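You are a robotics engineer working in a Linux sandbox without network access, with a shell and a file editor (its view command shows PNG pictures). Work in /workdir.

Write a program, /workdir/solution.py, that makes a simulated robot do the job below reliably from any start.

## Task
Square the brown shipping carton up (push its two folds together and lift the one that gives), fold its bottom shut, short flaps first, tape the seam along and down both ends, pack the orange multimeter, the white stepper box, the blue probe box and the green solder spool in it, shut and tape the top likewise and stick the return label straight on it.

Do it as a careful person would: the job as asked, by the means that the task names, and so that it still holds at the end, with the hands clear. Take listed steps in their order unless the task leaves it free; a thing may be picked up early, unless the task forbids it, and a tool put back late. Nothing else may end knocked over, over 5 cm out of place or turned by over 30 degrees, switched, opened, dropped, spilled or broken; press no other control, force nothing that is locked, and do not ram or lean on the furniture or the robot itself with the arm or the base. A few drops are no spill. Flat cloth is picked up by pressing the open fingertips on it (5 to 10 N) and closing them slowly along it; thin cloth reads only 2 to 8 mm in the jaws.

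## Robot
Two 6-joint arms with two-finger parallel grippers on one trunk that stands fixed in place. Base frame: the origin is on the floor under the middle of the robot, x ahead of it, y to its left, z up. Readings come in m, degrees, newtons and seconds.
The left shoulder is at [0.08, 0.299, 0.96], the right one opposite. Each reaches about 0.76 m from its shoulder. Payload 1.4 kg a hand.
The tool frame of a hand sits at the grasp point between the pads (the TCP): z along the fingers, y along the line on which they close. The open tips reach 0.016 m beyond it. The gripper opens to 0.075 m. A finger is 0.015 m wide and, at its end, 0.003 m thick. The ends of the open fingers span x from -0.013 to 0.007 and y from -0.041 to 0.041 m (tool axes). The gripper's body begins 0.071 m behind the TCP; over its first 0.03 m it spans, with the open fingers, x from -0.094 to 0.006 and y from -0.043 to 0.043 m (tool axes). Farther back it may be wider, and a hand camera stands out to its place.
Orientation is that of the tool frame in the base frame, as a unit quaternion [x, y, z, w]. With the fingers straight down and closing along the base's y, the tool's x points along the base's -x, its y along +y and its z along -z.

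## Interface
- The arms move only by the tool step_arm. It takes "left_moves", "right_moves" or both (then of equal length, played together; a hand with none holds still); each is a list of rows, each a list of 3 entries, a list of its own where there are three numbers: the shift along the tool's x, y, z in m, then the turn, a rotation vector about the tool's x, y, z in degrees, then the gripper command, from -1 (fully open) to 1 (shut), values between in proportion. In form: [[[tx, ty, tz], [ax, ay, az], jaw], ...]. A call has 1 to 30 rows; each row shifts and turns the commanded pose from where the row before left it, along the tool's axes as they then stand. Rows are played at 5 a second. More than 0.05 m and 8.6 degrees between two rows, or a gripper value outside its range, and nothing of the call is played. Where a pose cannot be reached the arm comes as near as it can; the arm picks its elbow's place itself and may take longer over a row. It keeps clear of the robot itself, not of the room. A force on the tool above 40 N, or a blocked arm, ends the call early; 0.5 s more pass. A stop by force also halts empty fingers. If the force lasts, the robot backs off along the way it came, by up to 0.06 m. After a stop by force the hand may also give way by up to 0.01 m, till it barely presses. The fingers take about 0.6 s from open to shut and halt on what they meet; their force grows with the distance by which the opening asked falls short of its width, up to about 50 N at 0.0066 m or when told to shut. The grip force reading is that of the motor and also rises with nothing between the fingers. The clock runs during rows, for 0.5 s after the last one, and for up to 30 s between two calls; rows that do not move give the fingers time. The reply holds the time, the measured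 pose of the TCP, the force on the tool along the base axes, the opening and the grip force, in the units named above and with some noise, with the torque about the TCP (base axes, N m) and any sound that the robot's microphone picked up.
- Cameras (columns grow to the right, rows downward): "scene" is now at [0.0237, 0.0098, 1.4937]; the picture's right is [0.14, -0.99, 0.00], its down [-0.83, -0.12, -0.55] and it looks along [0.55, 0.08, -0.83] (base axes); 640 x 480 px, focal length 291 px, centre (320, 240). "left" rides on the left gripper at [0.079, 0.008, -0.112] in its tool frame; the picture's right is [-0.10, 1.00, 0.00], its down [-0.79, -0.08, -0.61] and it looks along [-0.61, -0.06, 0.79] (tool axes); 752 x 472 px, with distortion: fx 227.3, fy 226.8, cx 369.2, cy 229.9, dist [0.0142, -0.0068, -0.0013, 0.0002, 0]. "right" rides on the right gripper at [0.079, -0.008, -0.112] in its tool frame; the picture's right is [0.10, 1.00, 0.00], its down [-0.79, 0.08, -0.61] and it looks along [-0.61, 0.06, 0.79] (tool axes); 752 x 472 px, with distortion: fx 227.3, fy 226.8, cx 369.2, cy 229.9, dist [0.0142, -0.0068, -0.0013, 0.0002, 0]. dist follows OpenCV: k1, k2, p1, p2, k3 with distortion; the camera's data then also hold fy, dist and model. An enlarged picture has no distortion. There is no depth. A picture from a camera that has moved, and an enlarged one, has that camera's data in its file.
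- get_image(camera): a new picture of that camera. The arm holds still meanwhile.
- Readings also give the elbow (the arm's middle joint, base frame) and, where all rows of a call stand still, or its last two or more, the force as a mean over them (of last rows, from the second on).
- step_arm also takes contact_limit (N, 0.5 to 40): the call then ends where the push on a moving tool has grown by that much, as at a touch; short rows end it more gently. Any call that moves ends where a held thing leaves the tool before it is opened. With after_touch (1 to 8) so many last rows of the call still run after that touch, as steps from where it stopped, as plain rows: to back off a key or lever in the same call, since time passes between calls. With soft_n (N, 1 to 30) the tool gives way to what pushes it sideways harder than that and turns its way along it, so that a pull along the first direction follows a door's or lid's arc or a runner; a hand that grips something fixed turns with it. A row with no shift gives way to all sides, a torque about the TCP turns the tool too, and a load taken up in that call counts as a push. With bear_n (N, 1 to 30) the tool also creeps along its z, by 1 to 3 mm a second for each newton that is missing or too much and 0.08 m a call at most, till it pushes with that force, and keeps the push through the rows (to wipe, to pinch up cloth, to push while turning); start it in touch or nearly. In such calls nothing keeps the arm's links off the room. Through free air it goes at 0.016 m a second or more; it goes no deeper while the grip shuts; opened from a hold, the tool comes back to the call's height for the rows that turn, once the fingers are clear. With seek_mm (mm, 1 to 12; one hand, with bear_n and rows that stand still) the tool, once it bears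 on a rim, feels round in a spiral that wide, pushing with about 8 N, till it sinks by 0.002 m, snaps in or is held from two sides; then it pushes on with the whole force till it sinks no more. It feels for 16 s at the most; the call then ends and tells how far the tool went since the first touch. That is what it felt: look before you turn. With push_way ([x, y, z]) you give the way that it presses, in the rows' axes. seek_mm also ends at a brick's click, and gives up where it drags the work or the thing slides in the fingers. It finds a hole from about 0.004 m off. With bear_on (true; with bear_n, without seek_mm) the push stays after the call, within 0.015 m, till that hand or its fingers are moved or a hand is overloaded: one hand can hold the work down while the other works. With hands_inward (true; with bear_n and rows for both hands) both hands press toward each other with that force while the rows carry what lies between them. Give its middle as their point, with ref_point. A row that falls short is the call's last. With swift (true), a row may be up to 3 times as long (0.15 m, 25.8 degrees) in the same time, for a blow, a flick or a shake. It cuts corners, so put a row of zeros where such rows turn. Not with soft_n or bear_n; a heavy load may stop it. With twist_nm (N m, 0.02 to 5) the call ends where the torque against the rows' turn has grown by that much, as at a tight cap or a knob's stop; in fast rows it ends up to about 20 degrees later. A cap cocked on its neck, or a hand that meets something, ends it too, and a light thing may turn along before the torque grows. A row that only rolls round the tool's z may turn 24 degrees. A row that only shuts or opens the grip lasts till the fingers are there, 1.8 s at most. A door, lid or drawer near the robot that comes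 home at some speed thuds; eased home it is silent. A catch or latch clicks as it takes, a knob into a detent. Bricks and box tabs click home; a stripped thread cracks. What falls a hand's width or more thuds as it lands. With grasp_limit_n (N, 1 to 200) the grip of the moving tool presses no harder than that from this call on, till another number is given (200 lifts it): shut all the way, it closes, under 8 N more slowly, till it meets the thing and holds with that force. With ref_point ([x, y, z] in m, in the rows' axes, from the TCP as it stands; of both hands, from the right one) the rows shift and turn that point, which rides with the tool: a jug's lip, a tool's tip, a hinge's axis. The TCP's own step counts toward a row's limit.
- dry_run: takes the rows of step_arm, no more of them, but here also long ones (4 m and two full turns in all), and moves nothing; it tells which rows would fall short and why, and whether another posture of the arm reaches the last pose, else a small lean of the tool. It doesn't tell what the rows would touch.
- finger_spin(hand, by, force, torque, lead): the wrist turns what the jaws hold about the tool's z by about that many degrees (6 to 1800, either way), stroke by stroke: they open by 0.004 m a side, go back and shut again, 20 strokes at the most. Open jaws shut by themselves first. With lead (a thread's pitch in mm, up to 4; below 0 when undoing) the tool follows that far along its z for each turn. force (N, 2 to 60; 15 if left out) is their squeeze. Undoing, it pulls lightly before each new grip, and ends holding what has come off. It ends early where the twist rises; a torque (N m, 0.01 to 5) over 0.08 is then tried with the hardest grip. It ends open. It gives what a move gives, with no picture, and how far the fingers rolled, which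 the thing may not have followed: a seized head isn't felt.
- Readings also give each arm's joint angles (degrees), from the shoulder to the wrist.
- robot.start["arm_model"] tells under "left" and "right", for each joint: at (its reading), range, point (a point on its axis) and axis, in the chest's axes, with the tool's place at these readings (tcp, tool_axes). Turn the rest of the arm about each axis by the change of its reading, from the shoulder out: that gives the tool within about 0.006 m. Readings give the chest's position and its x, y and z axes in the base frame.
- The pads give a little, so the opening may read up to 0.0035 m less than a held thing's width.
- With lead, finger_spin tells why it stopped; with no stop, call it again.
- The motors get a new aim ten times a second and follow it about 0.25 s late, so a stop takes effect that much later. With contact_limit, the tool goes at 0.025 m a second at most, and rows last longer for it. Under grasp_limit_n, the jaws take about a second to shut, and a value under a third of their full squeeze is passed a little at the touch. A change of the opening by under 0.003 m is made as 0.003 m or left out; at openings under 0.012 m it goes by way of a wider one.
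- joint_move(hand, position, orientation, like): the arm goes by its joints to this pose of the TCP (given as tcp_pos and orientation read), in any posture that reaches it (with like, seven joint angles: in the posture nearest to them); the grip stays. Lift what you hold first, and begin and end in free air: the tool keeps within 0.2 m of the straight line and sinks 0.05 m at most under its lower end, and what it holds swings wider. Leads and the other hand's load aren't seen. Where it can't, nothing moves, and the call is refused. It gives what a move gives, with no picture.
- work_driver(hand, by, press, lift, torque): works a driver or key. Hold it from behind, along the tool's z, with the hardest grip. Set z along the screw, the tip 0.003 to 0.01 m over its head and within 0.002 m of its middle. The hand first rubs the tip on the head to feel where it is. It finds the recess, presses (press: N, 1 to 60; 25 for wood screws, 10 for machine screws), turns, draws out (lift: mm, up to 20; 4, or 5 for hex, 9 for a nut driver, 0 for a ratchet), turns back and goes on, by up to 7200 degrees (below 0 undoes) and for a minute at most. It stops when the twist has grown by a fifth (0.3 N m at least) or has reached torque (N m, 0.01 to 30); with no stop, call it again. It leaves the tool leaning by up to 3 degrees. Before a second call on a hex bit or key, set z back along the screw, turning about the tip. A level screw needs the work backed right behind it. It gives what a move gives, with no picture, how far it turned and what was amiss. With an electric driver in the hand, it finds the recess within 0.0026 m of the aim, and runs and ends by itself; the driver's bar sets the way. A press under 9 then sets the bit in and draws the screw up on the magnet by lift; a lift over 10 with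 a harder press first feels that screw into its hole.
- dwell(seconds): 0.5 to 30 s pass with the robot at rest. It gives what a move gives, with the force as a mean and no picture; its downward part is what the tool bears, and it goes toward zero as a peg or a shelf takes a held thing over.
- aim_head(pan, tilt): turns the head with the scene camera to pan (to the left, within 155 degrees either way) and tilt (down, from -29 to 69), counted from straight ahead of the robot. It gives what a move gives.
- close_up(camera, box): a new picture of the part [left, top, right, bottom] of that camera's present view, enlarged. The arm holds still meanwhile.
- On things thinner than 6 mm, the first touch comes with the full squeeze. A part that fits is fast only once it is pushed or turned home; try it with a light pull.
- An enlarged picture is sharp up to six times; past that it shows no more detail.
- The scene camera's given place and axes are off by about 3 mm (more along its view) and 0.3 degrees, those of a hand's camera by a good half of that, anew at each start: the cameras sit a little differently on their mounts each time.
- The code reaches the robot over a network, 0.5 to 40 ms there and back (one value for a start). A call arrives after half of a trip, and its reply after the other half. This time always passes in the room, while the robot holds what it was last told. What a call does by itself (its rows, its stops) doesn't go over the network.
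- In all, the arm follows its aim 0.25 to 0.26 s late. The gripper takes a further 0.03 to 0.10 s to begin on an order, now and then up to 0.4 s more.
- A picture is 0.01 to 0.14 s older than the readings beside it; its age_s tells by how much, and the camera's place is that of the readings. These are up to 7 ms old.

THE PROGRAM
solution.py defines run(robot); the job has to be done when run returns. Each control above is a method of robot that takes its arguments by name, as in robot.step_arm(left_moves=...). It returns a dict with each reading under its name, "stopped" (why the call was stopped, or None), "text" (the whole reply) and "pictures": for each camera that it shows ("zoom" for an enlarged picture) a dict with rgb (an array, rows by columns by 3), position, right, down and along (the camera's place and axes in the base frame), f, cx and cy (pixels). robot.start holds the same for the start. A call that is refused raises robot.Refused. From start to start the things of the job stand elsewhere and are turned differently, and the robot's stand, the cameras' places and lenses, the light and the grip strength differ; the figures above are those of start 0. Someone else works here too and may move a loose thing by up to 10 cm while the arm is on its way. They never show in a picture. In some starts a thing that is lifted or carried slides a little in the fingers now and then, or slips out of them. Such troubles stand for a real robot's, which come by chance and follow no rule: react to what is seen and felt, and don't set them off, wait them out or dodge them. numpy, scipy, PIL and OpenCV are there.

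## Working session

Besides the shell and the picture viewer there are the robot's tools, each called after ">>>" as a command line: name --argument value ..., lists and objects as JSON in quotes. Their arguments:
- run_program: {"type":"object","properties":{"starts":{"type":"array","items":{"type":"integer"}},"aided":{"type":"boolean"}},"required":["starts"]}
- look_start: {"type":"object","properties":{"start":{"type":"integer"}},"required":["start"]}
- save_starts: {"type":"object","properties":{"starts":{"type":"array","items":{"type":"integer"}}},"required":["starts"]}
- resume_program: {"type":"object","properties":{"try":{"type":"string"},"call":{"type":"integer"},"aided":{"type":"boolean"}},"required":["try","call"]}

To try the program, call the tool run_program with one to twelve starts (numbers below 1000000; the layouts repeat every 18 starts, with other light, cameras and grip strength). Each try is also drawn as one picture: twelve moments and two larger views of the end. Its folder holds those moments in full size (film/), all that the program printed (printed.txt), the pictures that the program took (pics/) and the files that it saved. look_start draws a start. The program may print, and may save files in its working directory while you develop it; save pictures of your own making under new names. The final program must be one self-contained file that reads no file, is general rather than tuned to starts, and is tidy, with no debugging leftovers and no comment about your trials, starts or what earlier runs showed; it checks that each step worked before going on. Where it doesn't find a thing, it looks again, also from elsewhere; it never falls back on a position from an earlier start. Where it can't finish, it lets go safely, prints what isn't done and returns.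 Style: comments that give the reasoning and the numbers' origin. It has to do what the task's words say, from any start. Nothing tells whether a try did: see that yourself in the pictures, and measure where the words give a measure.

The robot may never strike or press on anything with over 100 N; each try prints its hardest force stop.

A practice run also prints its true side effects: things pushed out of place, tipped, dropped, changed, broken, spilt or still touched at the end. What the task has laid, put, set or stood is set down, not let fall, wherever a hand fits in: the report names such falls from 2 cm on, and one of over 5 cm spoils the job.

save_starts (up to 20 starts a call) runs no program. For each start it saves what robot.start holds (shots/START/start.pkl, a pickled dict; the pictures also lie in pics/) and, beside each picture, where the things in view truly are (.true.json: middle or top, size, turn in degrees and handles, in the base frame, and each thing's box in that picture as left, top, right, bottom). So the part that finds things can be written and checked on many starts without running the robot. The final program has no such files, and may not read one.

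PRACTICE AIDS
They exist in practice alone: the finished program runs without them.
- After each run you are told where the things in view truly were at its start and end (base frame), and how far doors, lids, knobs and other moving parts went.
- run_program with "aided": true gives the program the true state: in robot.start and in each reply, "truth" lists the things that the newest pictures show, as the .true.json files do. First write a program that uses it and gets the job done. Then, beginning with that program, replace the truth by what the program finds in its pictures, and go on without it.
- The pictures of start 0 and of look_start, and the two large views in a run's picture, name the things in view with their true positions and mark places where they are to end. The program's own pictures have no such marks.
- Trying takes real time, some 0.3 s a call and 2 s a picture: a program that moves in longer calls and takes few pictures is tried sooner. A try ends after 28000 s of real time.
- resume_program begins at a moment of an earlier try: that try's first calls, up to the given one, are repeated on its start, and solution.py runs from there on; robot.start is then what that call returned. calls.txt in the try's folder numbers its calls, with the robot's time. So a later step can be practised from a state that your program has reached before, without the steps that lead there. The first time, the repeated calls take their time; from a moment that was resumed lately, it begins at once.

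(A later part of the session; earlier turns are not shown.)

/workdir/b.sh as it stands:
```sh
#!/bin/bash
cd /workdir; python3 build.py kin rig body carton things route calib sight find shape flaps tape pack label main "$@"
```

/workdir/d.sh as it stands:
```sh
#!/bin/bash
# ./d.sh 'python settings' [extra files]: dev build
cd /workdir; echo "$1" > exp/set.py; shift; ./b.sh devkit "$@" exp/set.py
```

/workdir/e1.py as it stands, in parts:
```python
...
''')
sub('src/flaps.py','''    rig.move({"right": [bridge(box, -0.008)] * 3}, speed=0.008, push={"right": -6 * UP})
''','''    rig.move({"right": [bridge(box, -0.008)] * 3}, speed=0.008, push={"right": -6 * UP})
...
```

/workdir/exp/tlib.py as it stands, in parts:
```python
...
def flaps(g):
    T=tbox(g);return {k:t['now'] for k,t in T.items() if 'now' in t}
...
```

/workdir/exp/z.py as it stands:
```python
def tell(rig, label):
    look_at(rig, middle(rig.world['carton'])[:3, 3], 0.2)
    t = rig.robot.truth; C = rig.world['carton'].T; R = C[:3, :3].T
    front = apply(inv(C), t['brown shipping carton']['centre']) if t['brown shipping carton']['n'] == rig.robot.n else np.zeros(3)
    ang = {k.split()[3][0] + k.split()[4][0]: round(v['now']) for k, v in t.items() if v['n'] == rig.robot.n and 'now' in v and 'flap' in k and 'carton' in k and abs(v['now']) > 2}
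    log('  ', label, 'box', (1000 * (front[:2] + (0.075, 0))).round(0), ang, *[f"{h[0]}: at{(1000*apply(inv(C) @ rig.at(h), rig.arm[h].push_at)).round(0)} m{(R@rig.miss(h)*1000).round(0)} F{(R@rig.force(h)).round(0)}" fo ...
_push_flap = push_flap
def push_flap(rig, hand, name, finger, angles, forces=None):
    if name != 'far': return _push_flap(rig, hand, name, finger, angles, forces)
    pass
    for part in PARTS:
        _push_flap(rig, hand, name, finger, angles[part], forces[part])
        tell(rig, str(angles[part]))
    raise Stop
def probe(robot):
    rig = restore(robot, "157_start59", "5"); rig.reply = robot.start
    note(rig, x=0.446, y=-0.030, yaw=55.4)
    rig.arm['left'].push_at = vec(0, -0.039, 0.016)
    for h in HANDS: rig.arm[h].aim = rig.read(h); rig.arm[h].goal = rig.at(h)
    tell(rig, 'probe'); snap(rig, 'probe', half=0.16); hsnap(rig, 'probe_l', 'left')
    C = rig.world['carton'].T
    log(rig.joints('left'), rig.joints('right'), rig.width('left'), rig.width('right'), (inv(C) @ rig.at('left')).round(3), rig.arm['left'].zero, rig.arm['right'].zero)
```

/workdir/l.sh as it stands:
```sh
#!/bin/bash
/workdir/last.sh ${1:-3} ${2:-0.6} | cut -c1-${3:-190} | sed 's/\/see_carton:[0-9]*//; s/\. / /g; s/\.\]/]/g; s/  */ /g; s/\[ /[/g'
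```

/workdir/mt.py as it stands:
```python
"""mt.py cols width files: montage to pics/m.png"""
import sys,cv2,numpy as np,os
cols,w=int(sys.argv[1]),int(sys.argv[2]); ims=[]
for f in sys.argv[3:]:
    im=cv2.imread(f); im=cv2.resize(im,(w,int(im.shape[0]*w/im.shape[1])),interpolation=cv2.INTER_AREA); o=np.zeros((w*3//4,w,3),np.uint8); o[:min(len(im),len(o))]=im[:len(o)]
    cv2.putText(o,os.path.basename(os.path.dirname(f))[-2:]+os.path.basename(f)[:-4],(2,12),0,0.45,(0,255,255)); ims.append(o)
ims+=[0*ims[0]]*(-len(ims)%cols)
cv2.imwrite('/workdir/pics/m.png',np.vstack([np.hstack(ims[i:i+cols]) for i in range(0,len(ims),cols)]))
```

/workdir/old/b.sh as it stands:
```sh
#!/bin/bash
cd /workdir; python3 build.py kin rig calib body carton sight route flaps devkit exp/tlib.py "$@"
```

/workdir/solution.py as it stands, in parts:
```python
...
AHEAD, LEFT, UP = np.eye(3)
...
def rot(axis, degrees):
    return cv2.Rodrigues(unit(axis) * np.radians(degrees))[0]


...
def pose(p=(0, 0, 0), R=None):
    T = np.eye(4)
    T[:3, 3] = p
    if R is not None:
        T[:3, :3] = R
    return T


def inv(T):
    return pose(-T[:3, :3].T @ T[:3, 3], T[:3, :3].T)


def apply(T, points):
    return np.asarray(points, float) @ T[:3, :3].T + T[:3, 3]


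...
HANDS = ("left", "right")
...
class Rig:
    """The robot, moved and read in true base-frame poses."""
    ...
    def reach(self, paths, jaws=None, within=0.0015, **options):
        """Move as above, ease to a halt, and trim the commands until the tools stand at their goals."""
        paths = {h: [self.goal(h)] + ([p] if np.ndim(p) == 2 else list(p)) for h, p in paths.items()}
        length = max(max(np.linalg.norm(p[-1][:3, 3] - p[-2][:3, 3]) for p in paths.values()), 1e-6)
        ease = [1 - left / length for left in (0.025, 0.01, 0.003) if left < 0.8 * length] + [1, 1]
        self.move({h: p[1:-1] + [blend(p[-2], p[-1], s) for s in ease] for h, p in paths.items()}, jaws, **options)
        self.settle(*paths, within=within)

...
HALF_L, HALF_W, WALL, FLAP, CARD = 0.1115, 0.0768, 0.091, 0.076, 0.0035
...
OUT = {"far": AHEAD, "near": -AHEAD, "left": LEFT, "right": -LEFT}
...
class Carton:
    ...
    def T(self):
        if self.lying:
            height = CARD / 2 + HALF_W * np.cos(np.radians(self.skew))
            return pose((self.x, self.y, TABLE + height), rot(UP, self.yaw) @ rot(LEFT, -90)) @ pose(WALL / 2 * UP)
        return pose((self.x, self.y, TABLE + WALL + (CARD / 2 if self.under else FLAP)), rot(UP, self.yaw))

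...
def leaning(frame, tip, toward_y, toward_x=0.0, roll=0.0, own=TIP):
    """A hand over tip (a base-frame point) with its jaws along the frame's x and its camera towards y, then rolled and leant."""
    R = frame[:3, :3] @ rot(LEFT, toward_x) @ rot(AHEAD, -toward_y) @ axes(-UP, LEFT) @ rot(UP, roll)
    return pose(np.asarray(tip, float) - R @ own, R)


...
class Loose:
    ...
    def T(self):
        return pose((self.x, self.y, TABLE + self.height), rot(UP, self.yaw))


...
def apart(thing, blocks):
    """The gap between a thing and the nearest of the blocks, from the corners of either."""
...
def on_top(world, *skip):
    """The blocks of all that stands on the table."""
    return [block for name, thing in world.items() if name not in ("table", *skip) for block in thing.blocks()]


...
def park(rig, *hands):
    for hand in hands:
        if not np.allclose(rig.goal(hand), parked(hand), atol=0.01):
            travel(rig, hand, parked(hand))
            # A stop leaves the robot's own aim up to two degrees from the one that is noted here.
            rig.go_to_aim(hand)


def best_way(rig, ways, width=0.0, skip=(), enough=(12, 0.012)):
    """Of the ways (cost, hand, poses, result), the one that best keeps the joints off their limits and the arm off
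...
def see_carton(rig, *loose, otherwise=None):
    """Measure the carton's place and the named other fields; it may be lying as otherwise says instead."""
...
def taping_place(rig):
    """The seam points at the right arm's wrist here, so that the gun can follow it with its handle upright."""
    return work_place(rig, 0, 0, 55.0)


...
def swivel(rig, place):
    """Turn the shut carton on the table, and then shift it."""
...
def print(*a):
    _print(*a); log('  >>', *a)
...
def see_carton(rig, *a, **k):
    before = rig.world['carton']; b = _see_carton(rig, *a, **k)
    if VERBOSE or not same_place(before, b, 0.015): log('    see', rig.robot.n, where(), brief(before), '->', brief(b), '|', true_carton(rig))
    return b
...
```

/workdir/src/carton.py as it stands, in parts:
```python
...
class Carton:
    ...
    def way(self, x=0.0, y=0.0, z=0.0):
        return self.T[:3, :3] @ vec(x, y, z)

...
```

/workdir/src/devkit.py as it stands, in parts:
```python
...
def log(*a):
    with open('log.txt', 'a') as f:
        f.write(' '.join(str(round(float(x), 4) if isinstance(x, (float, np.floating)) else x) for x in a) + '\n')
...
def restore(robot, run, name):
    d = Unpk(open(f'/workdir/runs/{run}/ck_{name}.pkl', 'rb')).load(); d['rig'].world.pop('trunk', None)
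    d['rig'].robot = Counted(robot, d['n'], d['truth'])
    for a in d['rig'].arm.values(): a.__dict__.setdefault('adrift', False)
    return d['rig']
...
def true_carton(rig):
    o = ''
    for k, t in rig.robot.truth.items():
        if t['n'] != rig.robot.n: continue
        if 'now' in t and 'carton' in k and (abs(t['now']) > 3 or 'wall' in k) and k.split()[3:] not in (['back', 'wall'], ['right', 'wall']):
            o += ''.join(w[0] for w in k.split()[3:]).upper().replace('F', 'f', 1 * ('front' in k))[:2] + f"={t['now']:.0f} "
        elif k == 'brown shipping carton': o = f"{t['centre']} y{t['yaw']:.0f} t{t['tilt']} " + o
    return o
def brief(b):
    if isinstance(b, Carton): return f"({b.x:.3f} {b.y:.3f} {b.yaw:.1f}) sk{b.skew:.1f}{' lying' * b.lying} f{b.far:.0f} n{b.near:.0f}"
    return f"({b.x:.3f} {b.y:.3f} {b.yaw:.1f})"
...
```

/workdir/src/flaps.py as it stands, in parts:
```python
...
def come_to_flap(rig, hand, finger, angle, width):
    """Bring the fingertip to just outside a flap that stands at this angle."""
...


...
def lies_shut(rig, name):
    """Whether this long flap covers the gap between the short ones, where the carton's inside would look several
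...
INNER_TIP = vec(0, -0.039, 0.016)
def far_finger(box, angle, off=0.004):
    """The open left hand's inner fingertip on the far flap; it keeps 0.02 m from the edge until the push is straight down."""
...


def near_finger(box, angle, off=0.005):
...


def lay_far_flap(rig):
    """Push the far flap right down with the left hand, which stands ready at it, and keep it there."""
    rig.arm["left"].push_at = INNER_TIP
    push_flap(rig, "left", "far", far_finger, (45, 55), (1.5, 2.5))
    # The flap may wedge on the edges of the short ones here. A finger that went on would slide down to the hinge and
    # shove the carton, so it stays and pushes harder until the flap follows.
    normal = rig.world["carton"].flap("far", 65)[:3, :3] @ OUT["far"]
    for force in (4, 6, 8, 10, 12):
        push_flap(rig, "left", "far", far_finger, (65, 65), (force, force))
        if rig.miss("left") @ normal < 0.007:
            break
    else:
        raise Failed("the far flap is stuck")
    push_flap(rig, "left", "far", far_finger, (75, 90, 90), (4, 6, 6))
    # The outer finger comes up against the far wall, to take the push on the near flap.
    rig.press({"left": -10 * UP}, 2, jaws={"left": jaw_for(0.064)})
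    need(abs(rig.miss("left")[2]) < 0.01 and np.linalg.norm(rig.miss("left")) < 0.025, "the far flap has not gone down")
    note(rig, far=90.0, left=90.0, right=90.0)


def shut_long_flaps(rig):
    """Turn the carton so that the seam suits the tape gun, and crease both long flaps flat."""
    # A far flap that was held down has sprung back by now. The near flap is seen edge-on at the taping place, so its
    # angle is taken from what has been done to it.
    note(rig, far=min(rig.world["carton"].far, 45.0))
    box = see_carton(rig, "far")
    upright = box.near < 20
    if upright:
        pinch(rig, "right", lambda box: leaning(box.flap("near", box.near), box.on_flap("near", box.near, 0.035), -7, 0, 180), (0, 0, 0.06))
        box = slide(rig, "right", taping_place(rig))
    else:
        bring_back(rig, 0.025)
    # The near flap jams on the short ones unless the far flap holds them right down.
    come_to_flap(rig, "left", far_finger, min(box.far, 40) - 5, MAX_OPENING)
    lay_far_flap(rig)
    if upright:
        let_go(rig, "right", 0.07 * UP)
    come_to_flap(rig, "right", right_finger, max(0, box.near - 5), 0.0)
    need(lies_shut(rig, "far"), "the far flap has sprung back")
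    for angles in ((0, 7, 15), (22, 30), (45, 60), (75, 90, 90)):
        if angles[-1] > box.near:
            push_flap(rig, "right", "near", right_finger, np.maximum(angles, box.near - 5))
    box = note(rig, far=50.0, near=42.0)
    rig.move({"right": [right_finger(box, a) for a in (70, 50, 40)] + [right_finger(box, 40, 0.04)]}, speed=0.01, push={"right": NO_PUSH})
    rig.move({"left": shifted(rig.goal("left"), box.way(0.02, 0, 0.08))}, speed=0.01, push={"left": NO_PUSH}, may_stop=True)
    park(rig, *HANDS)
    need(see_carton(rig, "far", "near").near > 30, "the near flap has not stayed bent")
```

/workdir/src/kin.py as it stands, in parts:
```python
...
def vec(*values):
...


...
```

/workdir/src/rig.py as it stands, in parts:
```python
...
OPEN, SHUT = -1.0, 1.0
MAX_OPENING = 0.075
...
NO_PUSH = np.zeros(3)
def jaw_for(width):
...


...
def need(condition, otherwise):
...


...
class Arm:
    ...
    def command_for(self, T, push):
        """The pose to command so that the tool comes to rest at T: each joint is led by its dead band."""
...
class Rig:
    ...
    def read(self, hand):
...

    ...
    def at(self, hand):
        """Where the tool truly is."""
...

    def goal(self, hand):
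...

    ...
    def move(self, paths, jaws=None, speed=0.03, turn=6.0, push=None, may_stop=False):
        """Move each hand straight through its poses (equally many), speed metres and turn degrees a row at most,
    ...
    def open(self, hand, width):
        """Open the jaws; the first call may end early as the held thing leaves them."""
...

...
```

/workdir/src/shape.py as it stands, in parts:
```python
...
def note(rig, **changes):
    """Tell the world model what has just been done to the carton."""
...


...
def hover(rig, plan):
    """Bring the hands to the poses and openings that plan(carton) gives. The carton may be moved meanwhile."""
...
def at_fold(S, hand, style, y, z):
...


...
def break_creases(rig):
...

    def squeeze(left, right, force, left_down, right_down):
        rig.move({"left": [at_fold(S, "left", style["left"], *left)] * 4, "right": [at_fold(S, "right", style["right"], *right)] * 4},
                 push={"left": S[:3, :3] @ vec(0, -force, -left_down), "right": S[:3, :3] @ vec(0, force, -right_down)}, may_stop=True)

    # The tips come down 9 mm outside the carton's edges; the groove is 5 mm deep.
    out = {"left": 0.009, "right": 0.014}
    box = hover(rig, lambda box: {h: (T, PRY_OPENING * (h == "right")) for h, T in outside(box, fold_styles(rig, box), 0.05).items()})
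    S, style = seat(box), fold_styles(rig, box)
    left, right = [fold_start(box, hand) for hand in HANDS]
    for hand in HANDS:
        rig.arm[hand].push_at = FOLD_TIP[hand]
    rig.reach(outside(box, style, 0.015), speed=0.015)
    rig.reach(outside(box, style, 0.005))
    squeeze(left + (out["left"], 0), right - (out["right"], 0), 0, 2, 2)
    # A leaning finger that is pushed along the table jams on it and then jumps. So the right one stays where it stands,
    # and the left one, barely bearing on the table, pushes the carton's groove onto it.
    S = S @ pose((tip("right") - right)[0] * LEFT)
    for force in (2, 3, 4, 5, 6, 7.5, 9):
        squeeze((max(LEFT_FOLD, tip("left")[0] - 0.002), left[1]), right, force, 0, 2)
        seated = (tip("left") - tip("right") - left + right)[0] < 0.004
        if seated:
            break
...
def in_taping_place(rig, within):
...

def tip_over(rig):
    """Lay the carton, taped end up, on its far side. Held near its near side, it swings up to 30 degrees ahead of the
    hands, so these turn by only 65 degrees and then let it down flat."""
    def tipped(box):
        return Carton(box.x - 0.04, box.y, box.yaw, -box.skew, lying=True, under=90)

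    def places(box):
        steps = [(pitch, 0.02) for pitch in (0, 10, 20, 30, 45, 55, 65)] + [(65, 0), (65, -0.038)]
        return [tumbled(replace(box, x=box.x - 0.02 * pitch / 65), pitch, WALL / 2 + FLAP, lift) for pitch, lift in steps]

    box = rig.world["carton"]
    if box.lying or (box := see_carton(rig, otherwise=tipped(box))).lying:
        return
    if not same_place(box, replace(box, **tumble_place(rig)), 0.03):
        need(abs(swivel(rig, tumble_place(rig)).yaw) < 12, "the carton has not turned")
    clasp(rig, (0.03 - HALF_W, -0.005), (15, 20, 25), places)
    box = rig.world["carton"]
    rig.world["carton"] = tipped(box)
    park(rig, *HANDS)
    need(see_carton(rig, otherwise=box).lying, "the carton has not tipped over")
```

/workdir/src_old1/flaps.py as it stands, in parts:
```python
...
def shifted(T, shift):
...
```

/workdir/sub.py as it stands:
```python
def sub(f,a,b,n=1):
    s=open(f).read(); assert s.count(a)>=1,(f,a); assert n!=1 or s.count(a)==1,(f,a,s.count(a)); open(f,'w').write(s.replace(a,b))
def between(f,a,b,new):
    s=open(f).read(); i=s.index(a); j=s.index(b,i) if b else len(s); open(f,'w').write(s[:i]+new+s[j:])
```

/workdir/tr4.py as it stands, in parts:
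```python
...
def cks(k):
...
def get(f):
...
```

```bash
cd /workdir && python3 - <<'EOF'
from sub import *
between('src/flaps.py', '    come_to_flap(rig, "right", right_finger, max(0, box.near - 5), 0.0)', '    rig.move({"left": shifted(rig.goal("left"), box.way(0.02, 0, 0.08))}', '''    bent = min(box.near, 40)
    come_to_flap(rig, "right", near_finger, max(0, bent - 5), 0.0)
    need(lies_shut(rig, "far"), "the far flap has sprung back")
    for angles in ((0, 7, 15), (22, 30), (45, 60), (75, 90, 90)):
        if angles[-1] > bent:
            push_flap(rig, "right", "near", near_finger, np.maximum(angles, bent - 5))
            note(rig, near=max(bent, 0.6 * (angles[-1] - 20)))
    box = note(rig, far=50.0)
    rig.move({"right": [near_finger(box, a) for a in (70, 50, 40)] + [near_finger(box, 40, 0.04)]}, speed=0.01, push={"right": NO_PUSH})
''')
sub('src/flaps.py', "    for angles in ((0, 7, 15), (22, 30), (45, 60), (75, 90, 90)):", "    # A crease keeps 0.6 of its bend past 20 degrees.\n    for angles in ((0, 7, 15), (22, 30), (45, 60), (75, 90, 90)):")
s=open('exp/z.py').read()
s=s[:s.index('_push_flap =')]+'''
_push_flap = push_flap
def push_flap(rig, hand, name, finger, angles, forces=None):
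    _push_flap(rig, hand, name, finger, angles, forces)
    if name == 'far': tell(rig, f'{angles} {forces}')
def probe(robot):
    rig = restore(robot, "157_start59", "5"); rig.reply = robot.start
    box = note(rig, x=0.446, y=-0.030, yaw=55.4, far=33.0)
    L, R = rig.arm['left'], rig.arm['right']
    L.goal = far_finger(box, 28, 0.022); L.aim = L.command_for(far_finger(box, 28, 0.008), NO_PUSH); L.jaw = jaw_for(MAX_OPENING)
    R.aim = rig.read('right'); R.goal = rig.at('right'); R.aim = R.command_for(R.goal, NO_PUSH); R.jaw = SHUT
    L.push_at = INNER_TIP
    try:
        if OLD: push_flap(rig, "left", "far", far_finger, (45, 60, 75, 90, 90), (1.5, 2.5, 4, 6, 6))
        else: lay_far_flap(rig); tell(rig, 'end')
    except Exception: log(traceback.format_exc()[-600:])
'''
open('exp/z.py','w').write(s)
EOF
./d.sh 'run = probe; OLD = False' exp/z.py
```

```text
(no output)
```

>>> resume_program --try "157_start59" --call 318 --aided true

```text
start 59: the program ran to its end; ended at 660 s after 12 calls; force stops 0; side effects: pc carton back bottom is still touched; pc carton front bottom is still touched; picture: runs/164_start59/film.png
truly, at the start (base frame, m): brown shipping carton middle [0.34, 0.013, 0.742], turned -86.0 degrees; orange multimeter middle [0.475, 0.228, 0.755], turned -163.0 degrees; brown shipping carton inside top [0.301, 0.01, 0.818], turned -86.0 degrees; white stepper box middle [0.349, 0.25, 0.759], turned -44.0 degrees; blue probe box middle [0.374, 0.361, 0.752], turned 50.0 degrees; green solder spool middle [0.411, -0.458, 0.754], turned -84.0 degrees; return label middle [0.584, 0.27, 0.815], turned -96.0 degrees; white sleeve middle [0.349, 0.564, 0.762], turned 90.0 degrees; white sleeve middle [0.349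, 0.538, 0.762], turned 90.0 degrees; white sleeve middle [0.349, 0.512, 0.762], turned 90.0 degrees; white sleeve middle [0.349, 0.486, 0.762], turned 90.0 degrees; brown shipping carton front bottom flap middle [0.256, 0.007, 0.742], turned to 0.0 degrees (shut 90.0, open 0.0); red thumb nut middle [0.308, 0.634, 0.746], turned -90.0 degrees; ball castor middle [0.394, 0.525, 0.765], turned -90.0 degrees; brown shipping carton left bottom flap middle [0.258, 0.042, 0.748], turned to 0.0 degrees (shut 90.0, open 0.0); brown shipping carton back bottom flap middle [0.267, -0.143, 0.751], turned to 0.0 degrees (shut 90.0, open 0.0)
truly, at the end (base frame, m): brown shipping carton middle [0.404, -0.097, 0.861], turned -36.0 degrees; orange multimeter middle [0.475, 0.228, 0.755], turned -163.0 degrees; brown shipping carton inside top [0.449, -0.035, 0.901], turned -36.0 degrees; white stepper box middle [0.349, 0.25, 0.759], turned -44.0 degrees; blue probe box middle [0.374, 0.361, 0.752], turned 50.0 degrees; return label middle [0.584, 0.27, 0.815], turned -96.0 degrees; brown shipping carton front bottom flap middle [0.405, -0.097, 0.945], turned to 1.6 degrees (shut 90.0, open 0.0); brown shipping carton back bottom flap middle [0.477, -0.008, 0.907], turned to 90.3 degrees (shut 90.0, open 0.0); brown shipping carton left bottom flap middle [0.391, 0.005, 0.903], turned to 90.0 degrees (shut 90.0, open 0.0); brown shipping carton back wall middle [0.499, 0.023, 0.861], turned to 92.6 degrees (shut 90.0, open 0.0); brown shipping carton left wall middle [0.361, 0.029, 0.861], turned to 87.4 degrees (shut 90.0, open 0.0); brown shipping carton right bottom flap middle [0.513, -0.079, 0.903], turned to 90.0 degrees (shut 90.0, open 0.0); brown shipping carton back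 top flap middle [0.5, 0.024, 0.778], turned to -1.3 degrees (shut 90.0, open 0.0); brown shipping carton left top flap middle [0.361, 0.029, 0.781], turned to 0.0 degrees (shut 90.0, open 0.0); brown shipping carton right wall middle [0.543, -0.102, 0.861], turned to 87.4 degrees (shut 90.0, open 0.0); brown shipping carton front top flap middle [0.407, -0.094, 0.777], turned to 6.0 degrees (shut 90.0, open 0.0)
truly, parts that move: brown shipping carton front bottom flap turns from 90 (shut) to 0 (open) degrees: 0 at the start, 0 to 1.6 on the way, 1.6 at the end; brown shipping carton left bottom flap turns from 90 (shut) to 0 (open) degrees: 0 at the start, 0 to 90 on the way, 90 at the end; brown shipping carton back bottom flap turns from 90 (shut) to 0 (open) degrees: 0 at the start, 0 to 90.3 on the way, 90.3 at the end; brown shipping carton back wall turns from 90 (shut) to 0 (open) degrees: 92 at the start, 92 to 92.6 on the way, 92.6 at the end; brown shipping carton right bottom flap turns from 90 (shut) to 0 (open) degrees: 87.8 at the start, 87.8 to 90 on the way, 90 at the end; brown shipping carton left wall turns from 90 (shut) to 0 (open) degrees: 88 at the start, 87.4 to 88 on the way, 87.4 at the end; brown shipping carton right wall turns from 90 (shut) to 0 (open) degrees: 88 at the start, 87.4 to 88 on the way, 87.4 at the end; brown shipping carton front top flap turns from 90 (shut) to 0 (open) degrees: 0.8 at the start, 0.8 to 6 on the way, 6 at the end
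```

```bash
cd /workdir && cat runs/164_start59/log.txt | cut -c1-230
```

```text
   (45, 55) (1.5, 2.5) box [-3. -4.] {'lb': 84, 'bb': 43, 'ft': 5, 'rb': 89} l: at[40. 27. 43.] m[ 7. -4.  8.] F[4. 3. 7.] r: at[-80.  51.  77.] m[-3.  1. -0.] F[-6. -1.  4.]
   (65, 65) (4, 4) box [-3. -4.] {'lb': 84, 'bb': 46, 'ft': 6, 'rb': 89} l: at[38. 23. 39.] m[11. -8. 11.] F[ 6.  3. 10.] r: at[-80.  51.  77.] m[-3.  1. -0.] F[-3. -2.  4.]
   (65, 65) (6, 6) box [-3. -4.] {'lb': 85, 'bb': 51, 'ft': 6, 'rb': 89} l: at[35. 24. 36.] m[ 8. -8.  8.] F[6. 2. 8.] r: at[-80.  51.  76.] m[-3.  1. -1.] F[-7.  1.  4.]
   (65, 65) (8, 8) box [-3. -4.] {'lb': 87, 'bb': 69, 'ft': 6, 'rb': 89} l: at[17. 29. 27.] m[-10.  -2.  -1.] F[4. 1. 8.] r: at[-79.  51.  76.] m[-2.  1. -1.] F[-6.  1.  7.]
   (75, 90, 90) (4, 6, 6) box [-1. -4.] {'lb': 90, 'bb': 90, 'ft': 4, 'rb': 90} l: at[ 8. 34.  6.] m[-7.  3.  2.] F[ 2.  3. 12.] r: at[-79.  51.  77.] m[-2.  1. -0.] F[-1. -1.  5.]
   end box [-4. -3.] {'lb': 90, 'bb': 90, 'ft': 6, 'rb': 90} l: at[10. 32.  6.] m[-4.  1.  2.] F[ 0.  4. 15.] r: at[-81.  51.  76.] m[-4.  1. -1.] F[-1.  1.  5.]
```

```bash
cd /workdir && python3 - <<'EOF'
from sub import *
sub('src/flaps.py', "for force in (4, 6, 8, 10, 12):", "for force in (4, 6, 8, 10, 12, 14):")
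EOF
python3 vr.py runs/156_start60 | tr '|' '\n' | awk '$1>105 && $1<235' | tr '\n' '|'; echo; awk '$1>=110 && $1<=175 {printf "%s:%s:%s ", $1, $2, substr($4,1,1)}' runs/156_start60/calls.txt; cat exp/y.py
```

```text
 107 0.25 | 108 0.25 | 109 0.25 | 110 0.25 | 111 0.25 | 112 0.25 | 137 0.25 | 138 0.25 | 139 0.17 | 144 0.24 | 160 0.17 | 164 0.23 | 180 0.18 | 190 0.25 | 191 0.25 | 192 0.17 | 196 0.23 | 219 0.18 | 221 0.19 |
110:138.9:s 111:140.4:s 112:141.9:s 113:143.1:s 114:145.2:s 115:146.3:s 116:158.2:s 117:159.7:s 118:160.5:j 119:160.5:c 120:161.4:c 121:161.9:c 122:174.7:s 123:185.0:s 124:185.1:c 125:186.6:s 126:187.8:s 127:188.9:s 128:190.0:s 129:191.6:s 130:193.7:s 131:194.8:s 132:196.2:s 133:206.8:s 134:207.5:j 135:217.5:s 136:218.2:j 137:218.3:c 138:230.9:s 139:240.3:s 140:240.3:c 141:242.0:s 142:243.1:s 143:244.3:s 144:245.4:s 145:246.7:s 146:248.1:s 147:249.4:s 148:250.8:s 149:252.1:s 150:253.4:s 151:254.8:s 152:256.1:s 153:259.9:s 154:259.9:c 155:261.4:s 156:263.6:s 157:264.7:s 158:266.9:s 159:277.3:s 160:278.0:j 161:285.2:s 162:286.0:j 163:286.0:c 164:286.9:c 165:287.3:c 166:298.9:s 167:307.4:s 168:307.4:c 169:309.1:s 170:310.2:s 171:311.4:s 172:312.5:s 173:313.6:s 174:314.8:s 175:315.9:s _bc = break_creases
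def break_creases(rig):
    plain = Rig.move; out = []
    def wrapped(self, paths, *a, **k):
        ok = plain(self, paths, *a, **k)
        if 'squeeze' in where():
            S = seat(self.world['carton']); l, r = [1000 * apply(inv(S) @ self.at(h), FOLD_TIP[h])[1:] for h in HANDS]
            out.append(f"{abs(k['push']['left'][1]):.0f}:{l[0]:.0f}/{l[1]:.0f},{l[0]-r[0]:.0f}/{r[1]:.0f}" + '!' * (not ok))
        return ok
    Rig.move = wrapped
    try: return _bc(rig)
    finally: Rig.move = plain; log('  ', *out)
```

```bash
cd /workdir && P=runs/156_start60/pics; python3 mt.py 4 380 $P/139_zoom.png $P/160_zoom.png $P/180_zoom.png $P/192_zoom.png; sed -n '/^def square_up/,/^def stand_up/p' src/shape.py | tail -16
```

```text
    """The grasp on the upper long flap of the lying carton, and the path that stands it up with that end on top.
    The hand comes pitched down a little; as its jaws shut, the carton tips by as much on its far edge."""
    def own(pitch):
        tip = box.on_flap("far", 0, 0.045, 0, SIDE[hand] * (lean - 25) / 1000)
        return inv(middle(box)) @ leaning(box.T, tip, SIDE[hand] * lean, pitch, 90 - 90 * SIDE[hand])

    depth = WALL / 2 + (CARD / 2 if box.under else FLAP)
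    edge = apply(middle(box), (-HALF_W - CARD / 2, 0, -depth))
    x, y, _ = edge + rot(box.way(y=1), pitch) @ (middle(box)[:3, 3] - edge)
    path = [tumbled(between(replace(box, x=x, y=y), place, min(1, 1.3 * share)), (pitch - 90) * (1 - share), depth,
                    0.025 * abs(np.sin(np.pi * share)) ** 0.6) @ own(0) for share in np.linspace(0, 1, 9)]
    grasp = shifted(middle(box) @ own(pitch), -0.003 * UP)
    return [shifted(grasp, box.way(0.012, 0.03 * SIDE[hand], 0.04)), grasp] + path


def stand_up(rig):
```

View /workdir/pics/m.png

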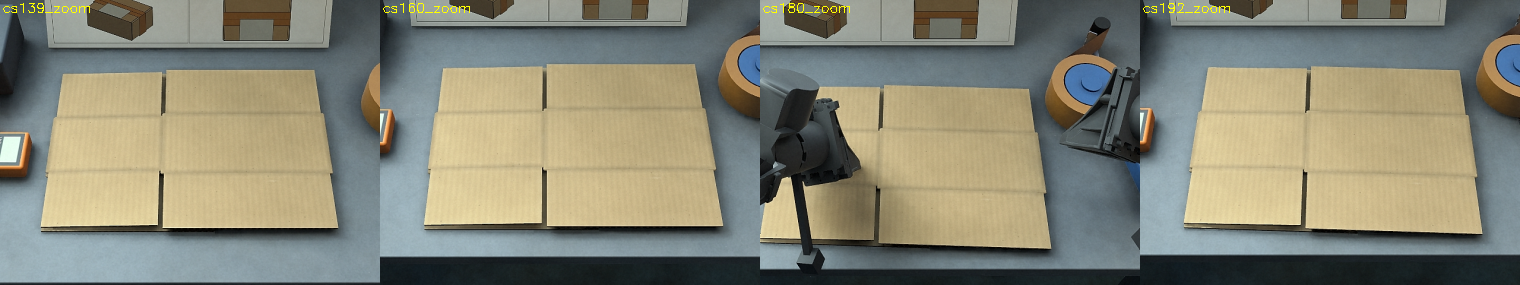

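```bash
cd /workdir && python3 - <<'EOF'
from sub import *
sub('src/shape.py', '''        rig.move({"left": [at_fold(S, "left", style["left"], *left)] * 4, "right": [at_fold(S, "right", style["right"], *right)] * 4},
                 push={"left": S[:3, :3] @ vec(0, -force, -left_down), "right": S[:3, :3] @ vec(0, force, -right_down)}, may_stop=True)
''', '''        rig.move({"left": [at_fold(S, "left", style["left"], *left)] * 4, "right": [at_fold(S, "right", style["right"], *right)] * 4},
                 push={"left": S[:3, :3] @ vec(0, -force, -left_down), "right": S[:3, :3] @ vec(0, force, -right_down)},
                 speed=speed, may_stop=True)
''')
sub('src/shape.py', "def squeeze(left, right, force, left_down, right_down):", "def squeeze(left, right, force, left_down, right_down, speed=0.03):")
sub('src/shape.py', 'right - (out["right"], 0), 0, 2, 2)', 'right - (out["right"], 0), 0, 2, 2, speed=0.001)')
EOF
cat tr4.py | head -40; sed -n '/^def clasp/,/^    box = hover/p' src/shape.py; grep -n "bring_back\|in_taping_place" src/*.py
```

```text
from tl7 import *
from builtins import print
def cks(k):
    out={}
    for f in sorted(glob.glob(f'runs/1[1-9]?_*/ck_{k}.pkl')):
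        s=int(f.split('start')[1].split('/')[0]); out[s%18]=f
    return sorted(out.items())
def get(f):
    rig=Unpk(open(f,'rb')).load()['rig']
    for a in rig.arm.values(): a.__dict__.setdefault('adrift',False)
    rig.world.pop('trunk',None)
    return rig
if __name__=='__main__':
  for lay,f in cks(1):
    rig=get(f); note(rig,skew=FLAT); p=flat_place(rig); box=note(rig,**p)
    try:
        st=fold_styles(rig,box); g=[]
        for h in HANDS:
            w=[w for w in fold_ways(box,h) if w[3]==st[h]][0]; room=Room(rig,h,PRY_OPENING,("carton","table")); g.append(round(1000*min(room.gap(T) for T in w[2])))
        print(lay,brief(box)[:22],st['left'],st['right'],g,end=' | ')
    except Failed as e: print(lay,e)
Rig.admits=lambda *a: True
def clasp(rig, spot, pitches, places):
    """Squeeze the carton with 8 N at a spot (x, z from its middle) of both end walls, and take its middle through the
    places(carton). Each open hand, pitched by the first of the pitches that suits it, straddles an edge, so that it
    bears with its outer pad, which grips where the backs of the fingers would slide."""
    pads = {hand: vec(-0.0015, SIDE[hand] * MAX_OPENING / 2, 0.016) for hand in HANDS}

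    def own(hand, pitch, out):
        R = rot(LEFT, pitch) @ rot(UP, -SIDE[hand] * 36) @ axes(AHEAD, -UP)
        pad = vec(spot[0], 0, spot[1]) + rot(LEFT, pitch) @ vec(-0.4 * out, SIDE[hand] * (HALF_L + CARD / 2 + out), 0)
        return pose(pad - R @ pads[hand], R)

    def both(C, out):
        return {hand: C @ own(hand, pitch[hand], out) for hand in HANDS}

    pitch = {hand: best_way(rig, [(cost, hand, [C @ own(hand, angle, 0) for C in places(rig.world["carton"])], angle)
                                  for cost, angle in enumerate(pitches)], MAX_OPENING, skip=("carton",)) for hand in HANDS}
    need(all(pitch.values()), "the hands cannot clasp the carton")
    box = hover(rig, lambda box: {h: (shifted(T, 0.06 * UP), MAX_OPENING) for h, T in both(middle(box), 0.03).items()})
src/flaps.py:156:        bring_back(rig, 0.025)
src/label.py:120:        bring_back(rig, 0.05)
src/shape.py:349:def in_taping_place(rig, within):
src/shape.py:353:def bring_back(rig, within):
src/shape.py:356:    if not in_taping_place(rig, within):
src/shape.py:358:        need(in_taping_place(rig, within), "the carton is not back in its place")
src/tape.py:136:    need(in_taping_place(rig, 0.03), "the carton has been moved")
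src/tape.py:221:        bring_back(rig, 0.025)
```

```bash
cd /workdir && ./d.sh 'pass' && grep -n "def best_way" -A22 src/route.py && cat > tw1.py <<'EOF'
from tr4 import *
import solution as s
rng=np.random.default_rng(0)
class Done(Exception): pass
def hov(rig, plan): raise Done
s.hover=hov
for k in (6,15):
  tot=[]
  for lay,f in cks(k):
    res=''
    for i in range(10):
        rig=get(f); p=taping_place(rig); a=rng.uniform(0,6.28); d=rng.uniform(0.03,0.1)
        b=note(rig,x=p['x']+d*np.cos(a),y=p['y']+d*np.sin(a),yaw=55+rng.uniform(-20,20))
        if apart(b,on_top(rig.world,'carton'))<0.0 or b.x<rig.table_edge+0.1: continue
        try: swivel(rig,p)
        except Done: res+='.'; tot.append(1)
        except Failed as e: res+=f'[{1000*(b.x-p["x"]):.0f},{1000*(b.y-p["y"]):.0f},{b.yaw:.0f}]'; tot.append(0)
    print(k,lay,res,end=' | ')
  print(np.mean(tot))
EOF
timeout 500 python3 tw1.py
```

```text
89:def best_way(rig, ways, width=0.0, skip=(), enough=(12, 0.012)):
90-    """Of the ways (cost, hand, poses, result), the one that best keeps the joints off their limits and the arm off
91-    other things: a degree or a millimetre short of enough counts as one unit of cost. None if there is none."""
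92-    rooms = {hand: Room(rig, hand, width, skip) for hand in HANDS}
93-    best = (np.inf, None)
94-    for cost, hand, poses, result in sorted(ways, key=lambda way: way[0]):
95-        if cost >= best[0]:
96-            break
97-        margin = min(rig.arm[hand].margin(T) for T in poses)
98-        cost += max(0, enough[0] - margin)
99-        if margin > 0 and cost < best[0]:
100-            gap = min(rooms[hand].gap(T) for T in poses)
101-            cost += 1000 * max(0, enough[1] - gap)
102-            if gap > 0.002 and cost < best[0]:
103-                best = (cost, result)
104-    return best[1]
6 0 .[20,-25,64]...[-43,-38,75] | 6 1 ..[-92,8,72]..... | 6 2 ...[58,46,72][59,-20,65][35,-16,64] | 6 3 [88,-43,36][64,-75,73][58,79,71][28,-57,44][30,-90,46][79,20,60][79,14,36][3,-66,72][81,36,38] | 6 4 [-34,50,74]...[25,-64,47][54,-14,57][26,-53,68] | 6 5 [-28,-40,63][-18,46,70] | 6 6 ...[-36,-5,74][-27,-13,66]..[58,28,65] | 6 7 ..[9,-94,40].[-24,-46,63][-63,16,67][23,-60,75] | 6 8 [-86,10,59].[-22,-82,67].. | 6 9 [-3,-90,41][-25,-84,74][33,-50,74][64,-11,65][54,-33,70][-15,-48,66]..[71,-32,68] | 6 10 [56,-43,37][-17,-68,68].[1,-61,59]... | 6 11 [17,-67,44][-29,-11,64][-16,-74,59][-78,61,72] | 6 12 ..[-38,-21,74]....[52,-70,51] | 6 13 [43,-71,63][75,-46,42]..[48,-3,68][33,63,73][88,-10,66][57,-48,49] | 6 14 .[-25,-67,64] | 6 15 [53,-22,42][66,-65,37][24,71,67].[77,35,68] | 6 16 [68,-68,45]. | 6 17 [-53,-40,68][-27,-39,72]..[-13,-63,75][14,-87,45][-44,-3,66] | 0.42727272727272725
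15 0 .[-16,80,58].[-16,43,61].[-32,-62,60]... | 15 1 [-44,45,44][-28,36,46][-59,-49,61].[-91,16,53][2,-64,63][-38,84,46] | 15 2 [-43,-65,58]...[51,65,62][-36,17,62]. | 15 5 [-14,95,36].[-62,-10,44].[-69,-51,42][-23,52,55][-86,15,42] | 15 6 [34,-7,66][-39,6,50][-34,32,47].[75,13,44].[21,29,64][59,-71,55] | 15 7 .[2,-60,74][-80,38,36]..[-67,-27,69][-86,18,56] | 15 8 [-32,28,65][-67,52,54][-9,-69,74][-87,48,52][-69,-30,43] | 15 9 .[22,-33,65]..[14,-33,72].[-45,-31,64][-37,-24,59]. | 15 10 [-19,25,72]..[66,38,64]. | 15 11 [26,57,75][-75,51,53]..[-40,-17,66] | 15 12 [-32,9,67].[6,-53,69][-33,-34,43][-46,-46,42][-17,-59,67] | 15 13 [42,-72,45].[71,-56,56]. | 15 14 [64,-25,72]..[64,0,59][39,26,67][31,-48,68] | 15 15 .[26,43,62][33,18,69][-25,-25,66][56,54,51][93,28,56] | 15 16 [-3,-67,68][-35,-15,61][41,78,62][69,-28,44][-22,-51,71][42,-79,39][-22,83,46][70,35,67] | 15 17 [-34,-42,57][-23,21,68][-60,2,59] | 0.3333333333333333
```

```bash
cd /workdir && grep -h -E "see [0-9]+ (hover|bring_back|swivel)" runs/1[1-5]?_*/log.txt | awk '{gsub(/[()]/,""); dx=$4-$11; dy=$5-$12; if ($0 ~ /lying/) next; if (dx*dx+dy*dy>0.0004) print}' | cut -c1-130 | sed 's/see_carton:[0-9]*//' | head -12; echo; grep -h "again" runs/1[1-5]?_*/log.txt | awk '{gsub(/[()]/,""); n=NF; dx=$(n-5)-$(n-2); dy=$(n-4)-$(n-1); if ($n!="unseen" && dx*dx+dy*dy>0.0009) print}' | cut -c1-110 | head -12; sed -n '/^def tape_seam/,$p' src/tape.py | head -70; sed -n 112,128p src/label.py
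```

```text
    see 436 bring_back:1601/ 0.464 -0.018 62.3 sk-3.0 f90 n90 -> 0.502 -0.003 52.9 sk-3.0 f93 n90 | [0.468, -0.062,
    see 527 bring_back:1601/ 0.462 -0.030 55.0 sk-3.0 f90 n90 -> 0.503 -0.009 38.0 sk-3.0 f25 n90 | [0.456, -0.053,
    see 613 bring_back:1601/ 0.460 -0.029 54.4 sk-3.0 f90 n90 -> 0.500 -0.007 39.7 sk-3.0 f27 n90 | [0.454, -0.052,

   again spool 698 see_again:2564 0.520 -0.557 0.0 0.471 -0.529 0.0
   again spool 703 see_again:2564 0.471 -0.529 0.0 0.441 -0.510 0.0
   again multimeter 513 see_again:2564 0.345 0.405 -90.9 0.323 0.330 -86.8
   again probe box 561 see_again:2570 0.335 0.370 59.7 0.349 0.294 56.8
   again stepper box 516 see_again:2570 0.336 0.405 -28.9 0.391 0.422 -29.2
   again probe box 595 see_again:2611 0.545 0.481 -83.4 0.500 0.418 -87.6
def tape_seam(rig):
    """The tape takes from about 4 N on. A faulty strip is covered with another, pressed harder."""
    for force in (7.0, 8.0, 9.0):
        bring_back(rig, 0.025)
        if rig.arm["right"].margin(find(rig, "gun").T @ WORK_GRASP) < 0:
            lay_gun_ready(rig)
        take_gun(rig, WORK_GRASP)
        raise_gun(rig)
        whole = draw_strip(rig, force)
        put_gun(rig, gun_rest(rig))
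        box = see_carton(rig, "far", "near")
        if whole and min(box.far, box.near) > 75:
            note(rig, far=90.0, near=90.0)
            return
        print("the strip of tape is not whole")
    raise Failed("the tape does not hold")


def lay_label(rig):
    """Lower the label until its drooping end sticks, roll the rest down, hold it and draw the finger out."""
    def holding(back, up):
        return flat_hand(aim, back, up, LABEL_PITCH, rig.label_side)

    if rig.arm["left"].held != "label":
        bring_back(rig, 0.05)
        take_label(rig)
    see_carton(rig)
    box = hover(rig, lambda box: {"left": (flat_hand(label_spot(box), 0.027, 0.085, LABEL_PITCH, rig.label_side), 0.0)})
    rig.settle("left")
    # The label may sit askew in the jaws: the hand is put off by as much the other way.
    aim = label_spot(box) @ inv(see_held_label(rig))
    style = dabbing_style(rig, label_spot(box), [HELD_AT])
    # The droop shortens the label by 17 mm, which the hand gives back as it comes down.
```

```bash
cd /workdir && python3 - <<'EOF'
from sub import *
between('src/shape.py', 'def bring_back(rig, within):', 'def tip_over(rig):', '''def nudge(rig, place):
    """Push a wall with a fingertip so that the carton comes nearer to place. It slides on its rim, some 0.11 m round
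    its middle, so a push r beside the middle shifts and turns it as 0.11 squared to r. A radian counts as 0.19 m."""
    def finger(box, depth):
        # The fingers' straight edge is turned to the wall, or else their slanted one, leant clear of it.
        frame = box.T @ pose(R=rot(UP, np.degrees(np.arctan2(-out[0], out[1]))))
        half = (HALF_W if out[0] else HALF_L) + CARD / 2
        tip = apply(box.T, (half - depth) * out + r * np.cross(UP, out) - 0.04 * UP)
        return leaning(frame, tip, lean, tilt, 180 * (lean < 45), vec(0.007 if lean < 45 else -0.013, 0, 0.016))

    box, ways = rig.world["carton"], []
    wanted = apply(inv(box.T), replace(box, **place).T[:3, 3]) + 0.19 * np.radians(place["yaw"] - box.yaw) * UP
    for out, share in product(OUT.values(), (0, -0.4, 0.4, -0.75, 0.75)):
        r = share * (HALF_L if out[0] else HALF_W)
        effect = (0.19 * r * UP - 0.11 ** 2 * out) / (0.11 ** 2 + r ** 2)
        length = min(wanted @ effect / (effect @ effect), 0.08 if share == 0 else 0.05)
        for hand, lean, tilt in product(HANDS, (15, 35, 55), (0, -25, 25)) if length > 0.005 else ():
            cost = 1000 * np.linalg.norm(wanted - length * effect) + 0.05 * abs(tilt)
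            ways.append((cost, hand, [finger(box, -0.015), finger(box, length)], (hand, out, r, lean, tilt, length, effect)))
    way = best_way(rig, ways, skip=("carton",))
    need(way, "there is no room to push the carton")
    hand, out, r, lean, tilt, length, effect = way
    box = hover(rig, lambda box: {hand: (shifted(finger(box, -0.025), 0.08 * UP), 0.0)})
    rig.reach({hand: finger(box, -0.015)})
    rig.move({hand: [finger(box, length)] * 3}, speed=0.006, push={hand: -box.way(*out) * (2.0 if box.under else 0.5)})
    rig.move({hand: [finger(box, length - 0.025), shifted(finger(box, length - 0.035), 0.08 * UP)]}, push={hand: NO_PUSH})
    x, y, _ = apply(box.T, length * effect)
    note(rig, x=x, y=y, yaw=box.yaw + np.degrees(length * effect[2] / 0.19))
    park(rig, hand)
    see_carton(rig)


def bring_back(rig, within):
    """Put a carton that has no upright flap to be held by back in its place, should it have been moved."""
    see_carton(rig, "far", "near")
    for _ in range(8):
        if not in_taping_place(rig, within):
            nudge(rig, taping_place(rig))
    need(in_taping_place(rig, within), "the carton is not back in its place")


''')
EOF
./d.sh 'pass' && cat > tw1.py <<'EOF'
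from tr4 import *
import solution as s
rng=np.random.default_rng(0)
class Arm0:
    def __getattr__(self,n): return lambda *a,**k: None
s.hover=lambda rig,plan: rig.world['carton']; s.park=lambda *a: None; s.see_carton=lambda rig,*a,**k: rig.world['carton']
Rig.reach=Rig.move=lambda *a,**k: None
_n=s.nudge; cnt=[0]
def nd(*a): cnt[0]+=1; _n(*a)
s.nudge=nd
t0=time.time()
for k in (6,15):
  tot=[]
  for lay,f in cks(k):
    res=''
    for i in range(6):
        rig=get(f); p=taping_place(rig); a=rng.uniform(0,6.28); d=rng.uniform(0.03,0.1)
        b=note(rig,x=p['x']+d*np.cos(a),y=p['y']+d*np.sin(a),yaw=55+rng.uniform(-20,20))
        if apart(b,on_top(rig.world,'carton'))<0.0 or b.x<rig.table_edge+0.1: continue
        cnt[0]=0
        try: s.bring_back(rig,0.025); res+=str(cnt[0]); tot.append(1)
        except Failed as e: res+=f'[{1000*(b.x-p["x"]):.0f},{1000*(b.y-p["y"]):.0f},{b.yaw:.0f} {cnt[0]}]'; tot.append(0)
    print(lay,res,end=' | ')
  print(np.mean(tot), time.time()-t0)
EOF
timeout 550 python3 tw1.py; grep -n "^== \(6\|15\)" runs/148_start46/log.txt
```

```text
0 131 | 1 2222 | 2 21[35,-29,60 3]3 | 3 12[58,46,72 3] | 4 [59,-20,65 5][35,-16,64 3] | 5 2 | 6 [79,20,60 4][79,14,36 2]4[81,36,38 4]21 | 7 2212 | 8 21 | 9 222[63,-60,62 3][92,-25,65 8] | 10 2 | 11 221 | 12 [44,-45,72 5]3111 | 13 2[23,-60,75 4]2[29,-49,48 3] | 14 [85,-3,54 6]22 | 15 [64,-11,65 7][54,-33,70 5] | 16 12[71,-32,68 5]22 | 17 3133 | 0.7377049180327869 9.591557741165161
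0 213321 | 1 161 | 2 322121 | 5 23 | 6 111[48,-3,68 3]24 | 7 231 | 8 22222 | 9 322221 | 10 2[77,35,68 5] | 11 21232 | 12 311 | 13 12221 | 14 [35,-38,55 2]2[50,-36,51 2]22 | 15 13 | 16 3323 | 17 222 | 0.9393939393939394 18.623523712158203
14:== 6 tape the bottom [call 318 t 656]
34:== 15 tape the top [call 799 t 1776]
```

```bash
cd /workdir && cat > exp/n.py <<'EOF'
_bb = bring_back; _nudge = nudge; shoved = []
def nudge(rig, place):
    _nudge(rig, place); log('   nudged', rig.robot.n, brief(rig.world['carton']), '|', true_carton(rig)[:34], 'aim', {k: round(v, 3) for k, v in place.items()})
def bring_back(rig, within):
    if not shoved:
        shoved.append(1); see_carton(rig, "far", "near"); p = taping_place(rig)
        for _ in range(2): nudge(rig, dict(x=p['x'] + DX, y=p['y'] + DY, yaw=p['yaw'] + DYAW))
        log('back')
    _bb(rig, within)
EOF
./d.sh 'FROM, UNTIL, TRIES, VERBOSE = ("148_start46", "6"), 6, 2, False; DX, DY, DYAW = -0.04, -0.05, 20' exp/n.py
```

```text
(no output)
```

>>> resume_program --try "148_start46" --call 318 --aided true

```text
start 46: the program ran to its end; ended at 997 s after 133 calls; force stops 0; side effects: none; picture: runs/165_start46/film.png
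truly, at the start (base frame, m): orange multimeter middle [0.525, 0.256, 0.755], turned -66.0 degrees; brown shipping carton inside top [0.476, 0.056, 0.818], turned -89.0 degrees; white stepper box middle [0.449, 0.359, 0.759], turned -94.0 degrees; blue probe box middle [0.55, 0.421, 0.752], turned -175.0 degrees; green solder spool middle [0.468, -0.459, 0.754], turned -151.0 degrees; return label middle [0.671, 0.334, 0.815], turned -60.0 degrees; brown shipping carton back bottom flap middle [0.435, -0.095, 0.751], turned to 0.0 degrees (shut 90.0, open 0.0); brown shipping carton right bottom flap middle [0.44, -0.13, 0.744], turned to -0.0 degrees (shut 90.0, open 0.0); brown shipping carton front bottom flap middle [0.431, 0.055, 0.742], turned to 0.0 degrees (shut 90.0, open 0.0); brown shipping carton left bottom flap middle [0.434, 0.09, 0.748], turned to 0.0 degrees (shut 90.0, open 0.0); brown shipping carton back wall middle [0.519, -0.093, 0.751], turned to 178.0 degrees (shut 90.0, open 0.0); brown shipping carton left wall middle [0.514, 0.092, 0.748], turned to 2.0 degrees (shut 90.0, open 0.0); white sleeve middle [0.449, 0.536, 0.762], turned 90.0 degrees; white sleeve middle [0.449, 0.562, 0.762], turned 90.0 degrees; brown shipping carton left top flap middle [0.594, 0.094, 0.748], turned to 0.0 degrees (shut 90.0, open 0.0); white sleeve middle [0.449, 0.588, 0.762], turned 90.0 degrees
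truly, at the end (base frame, m): brown shipping carton middle [0.421, -0.094, 0.861], turned -37.0 degrees; orange multimeter middle [0.525, 0.256, 0.755], turned -66.0 degrees; brown shipping carton inside top [0.467, -0.033, 0.901], turned -37.0 degrees; white stepper box middle [0.449, 0.359, 0.759], turned -94.0 degrees; blue probe box middle [0.55, 0.421, 0.752], turned -175.0 degrees; green solder spool middle [0.468, -0.459, 0.754], turned -151.0 degrees; return label middle [0.671, 0.334, 0.815], turned -60.0 degrees; white sleeve middle [0.449, 0.562, 0.762], turned 90.0 degrees; white sleeve middle [0.449, 0.536, 0.762], turned 90.0 degrees; white sleeve middle [0.449, 0.588, 0.762], turned 90.0 degrees; white sleeve middle [0.449, 0.614, 0.762], turned 90.0 degrees; red thumb nut middle [0.408, 0.684, 0.746], turned -90.0 degrees; ball castor middle [0.494, 0.575, 0.765], turned -90.0 degrees; digit tube middle [0.507, -0.569, 0.778], turned -82.0 degrees; digit tube middle [0.507, -0.615, 0.778], turned -104.0 degrees; red thumb nut middle [0.408, 0.74, 0.746], turned -90.0 degrees
truly, parts that move: brown shipping carton back bottom flap turns from 90 (shut) to 0 (open) degrees: 0 at the start, -9.4 to 90.3 on the way, 90.3 at the end; brown shipping carton right bottom flap turns from 90 (shut) to 0 (open) degrees: -0 at the start, -0 to 129.6 on the way, 90 at the end; brown shipping carton front bottom flap turns from 90 (shut) to 0 (open) degrees: 0 at the start, -10.5 to 90.3 on the way, 90.3 at the end; brown shipping carton left bottom flap turns from 90 (shut) to 0 (open) degrees: 0 at the start, 0 to 129.1 on the way, 90 at the end; brown shipping carton back wall turns from 90 (shut) to 0 (open) degrees: 178 at the start, 45 to 178 on the way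, 92.6 at the end; brown shipping carton left wall turns from 90 (shut) to 0 (open) degrees: 2 at the start, 2 to 135 on the way, 87.4 at the end; brown shipping carton left top flap turns from 90 (shut) to 0 (open) degrees: 0 at the start, 0 to 0 on the way, 0 at the end; brown shipping carton front top flap turns from 90 (shut) to 0 (open) degrees: 0 at the start, -0.9 to 2.8 on the way, 0.5 at the end
```

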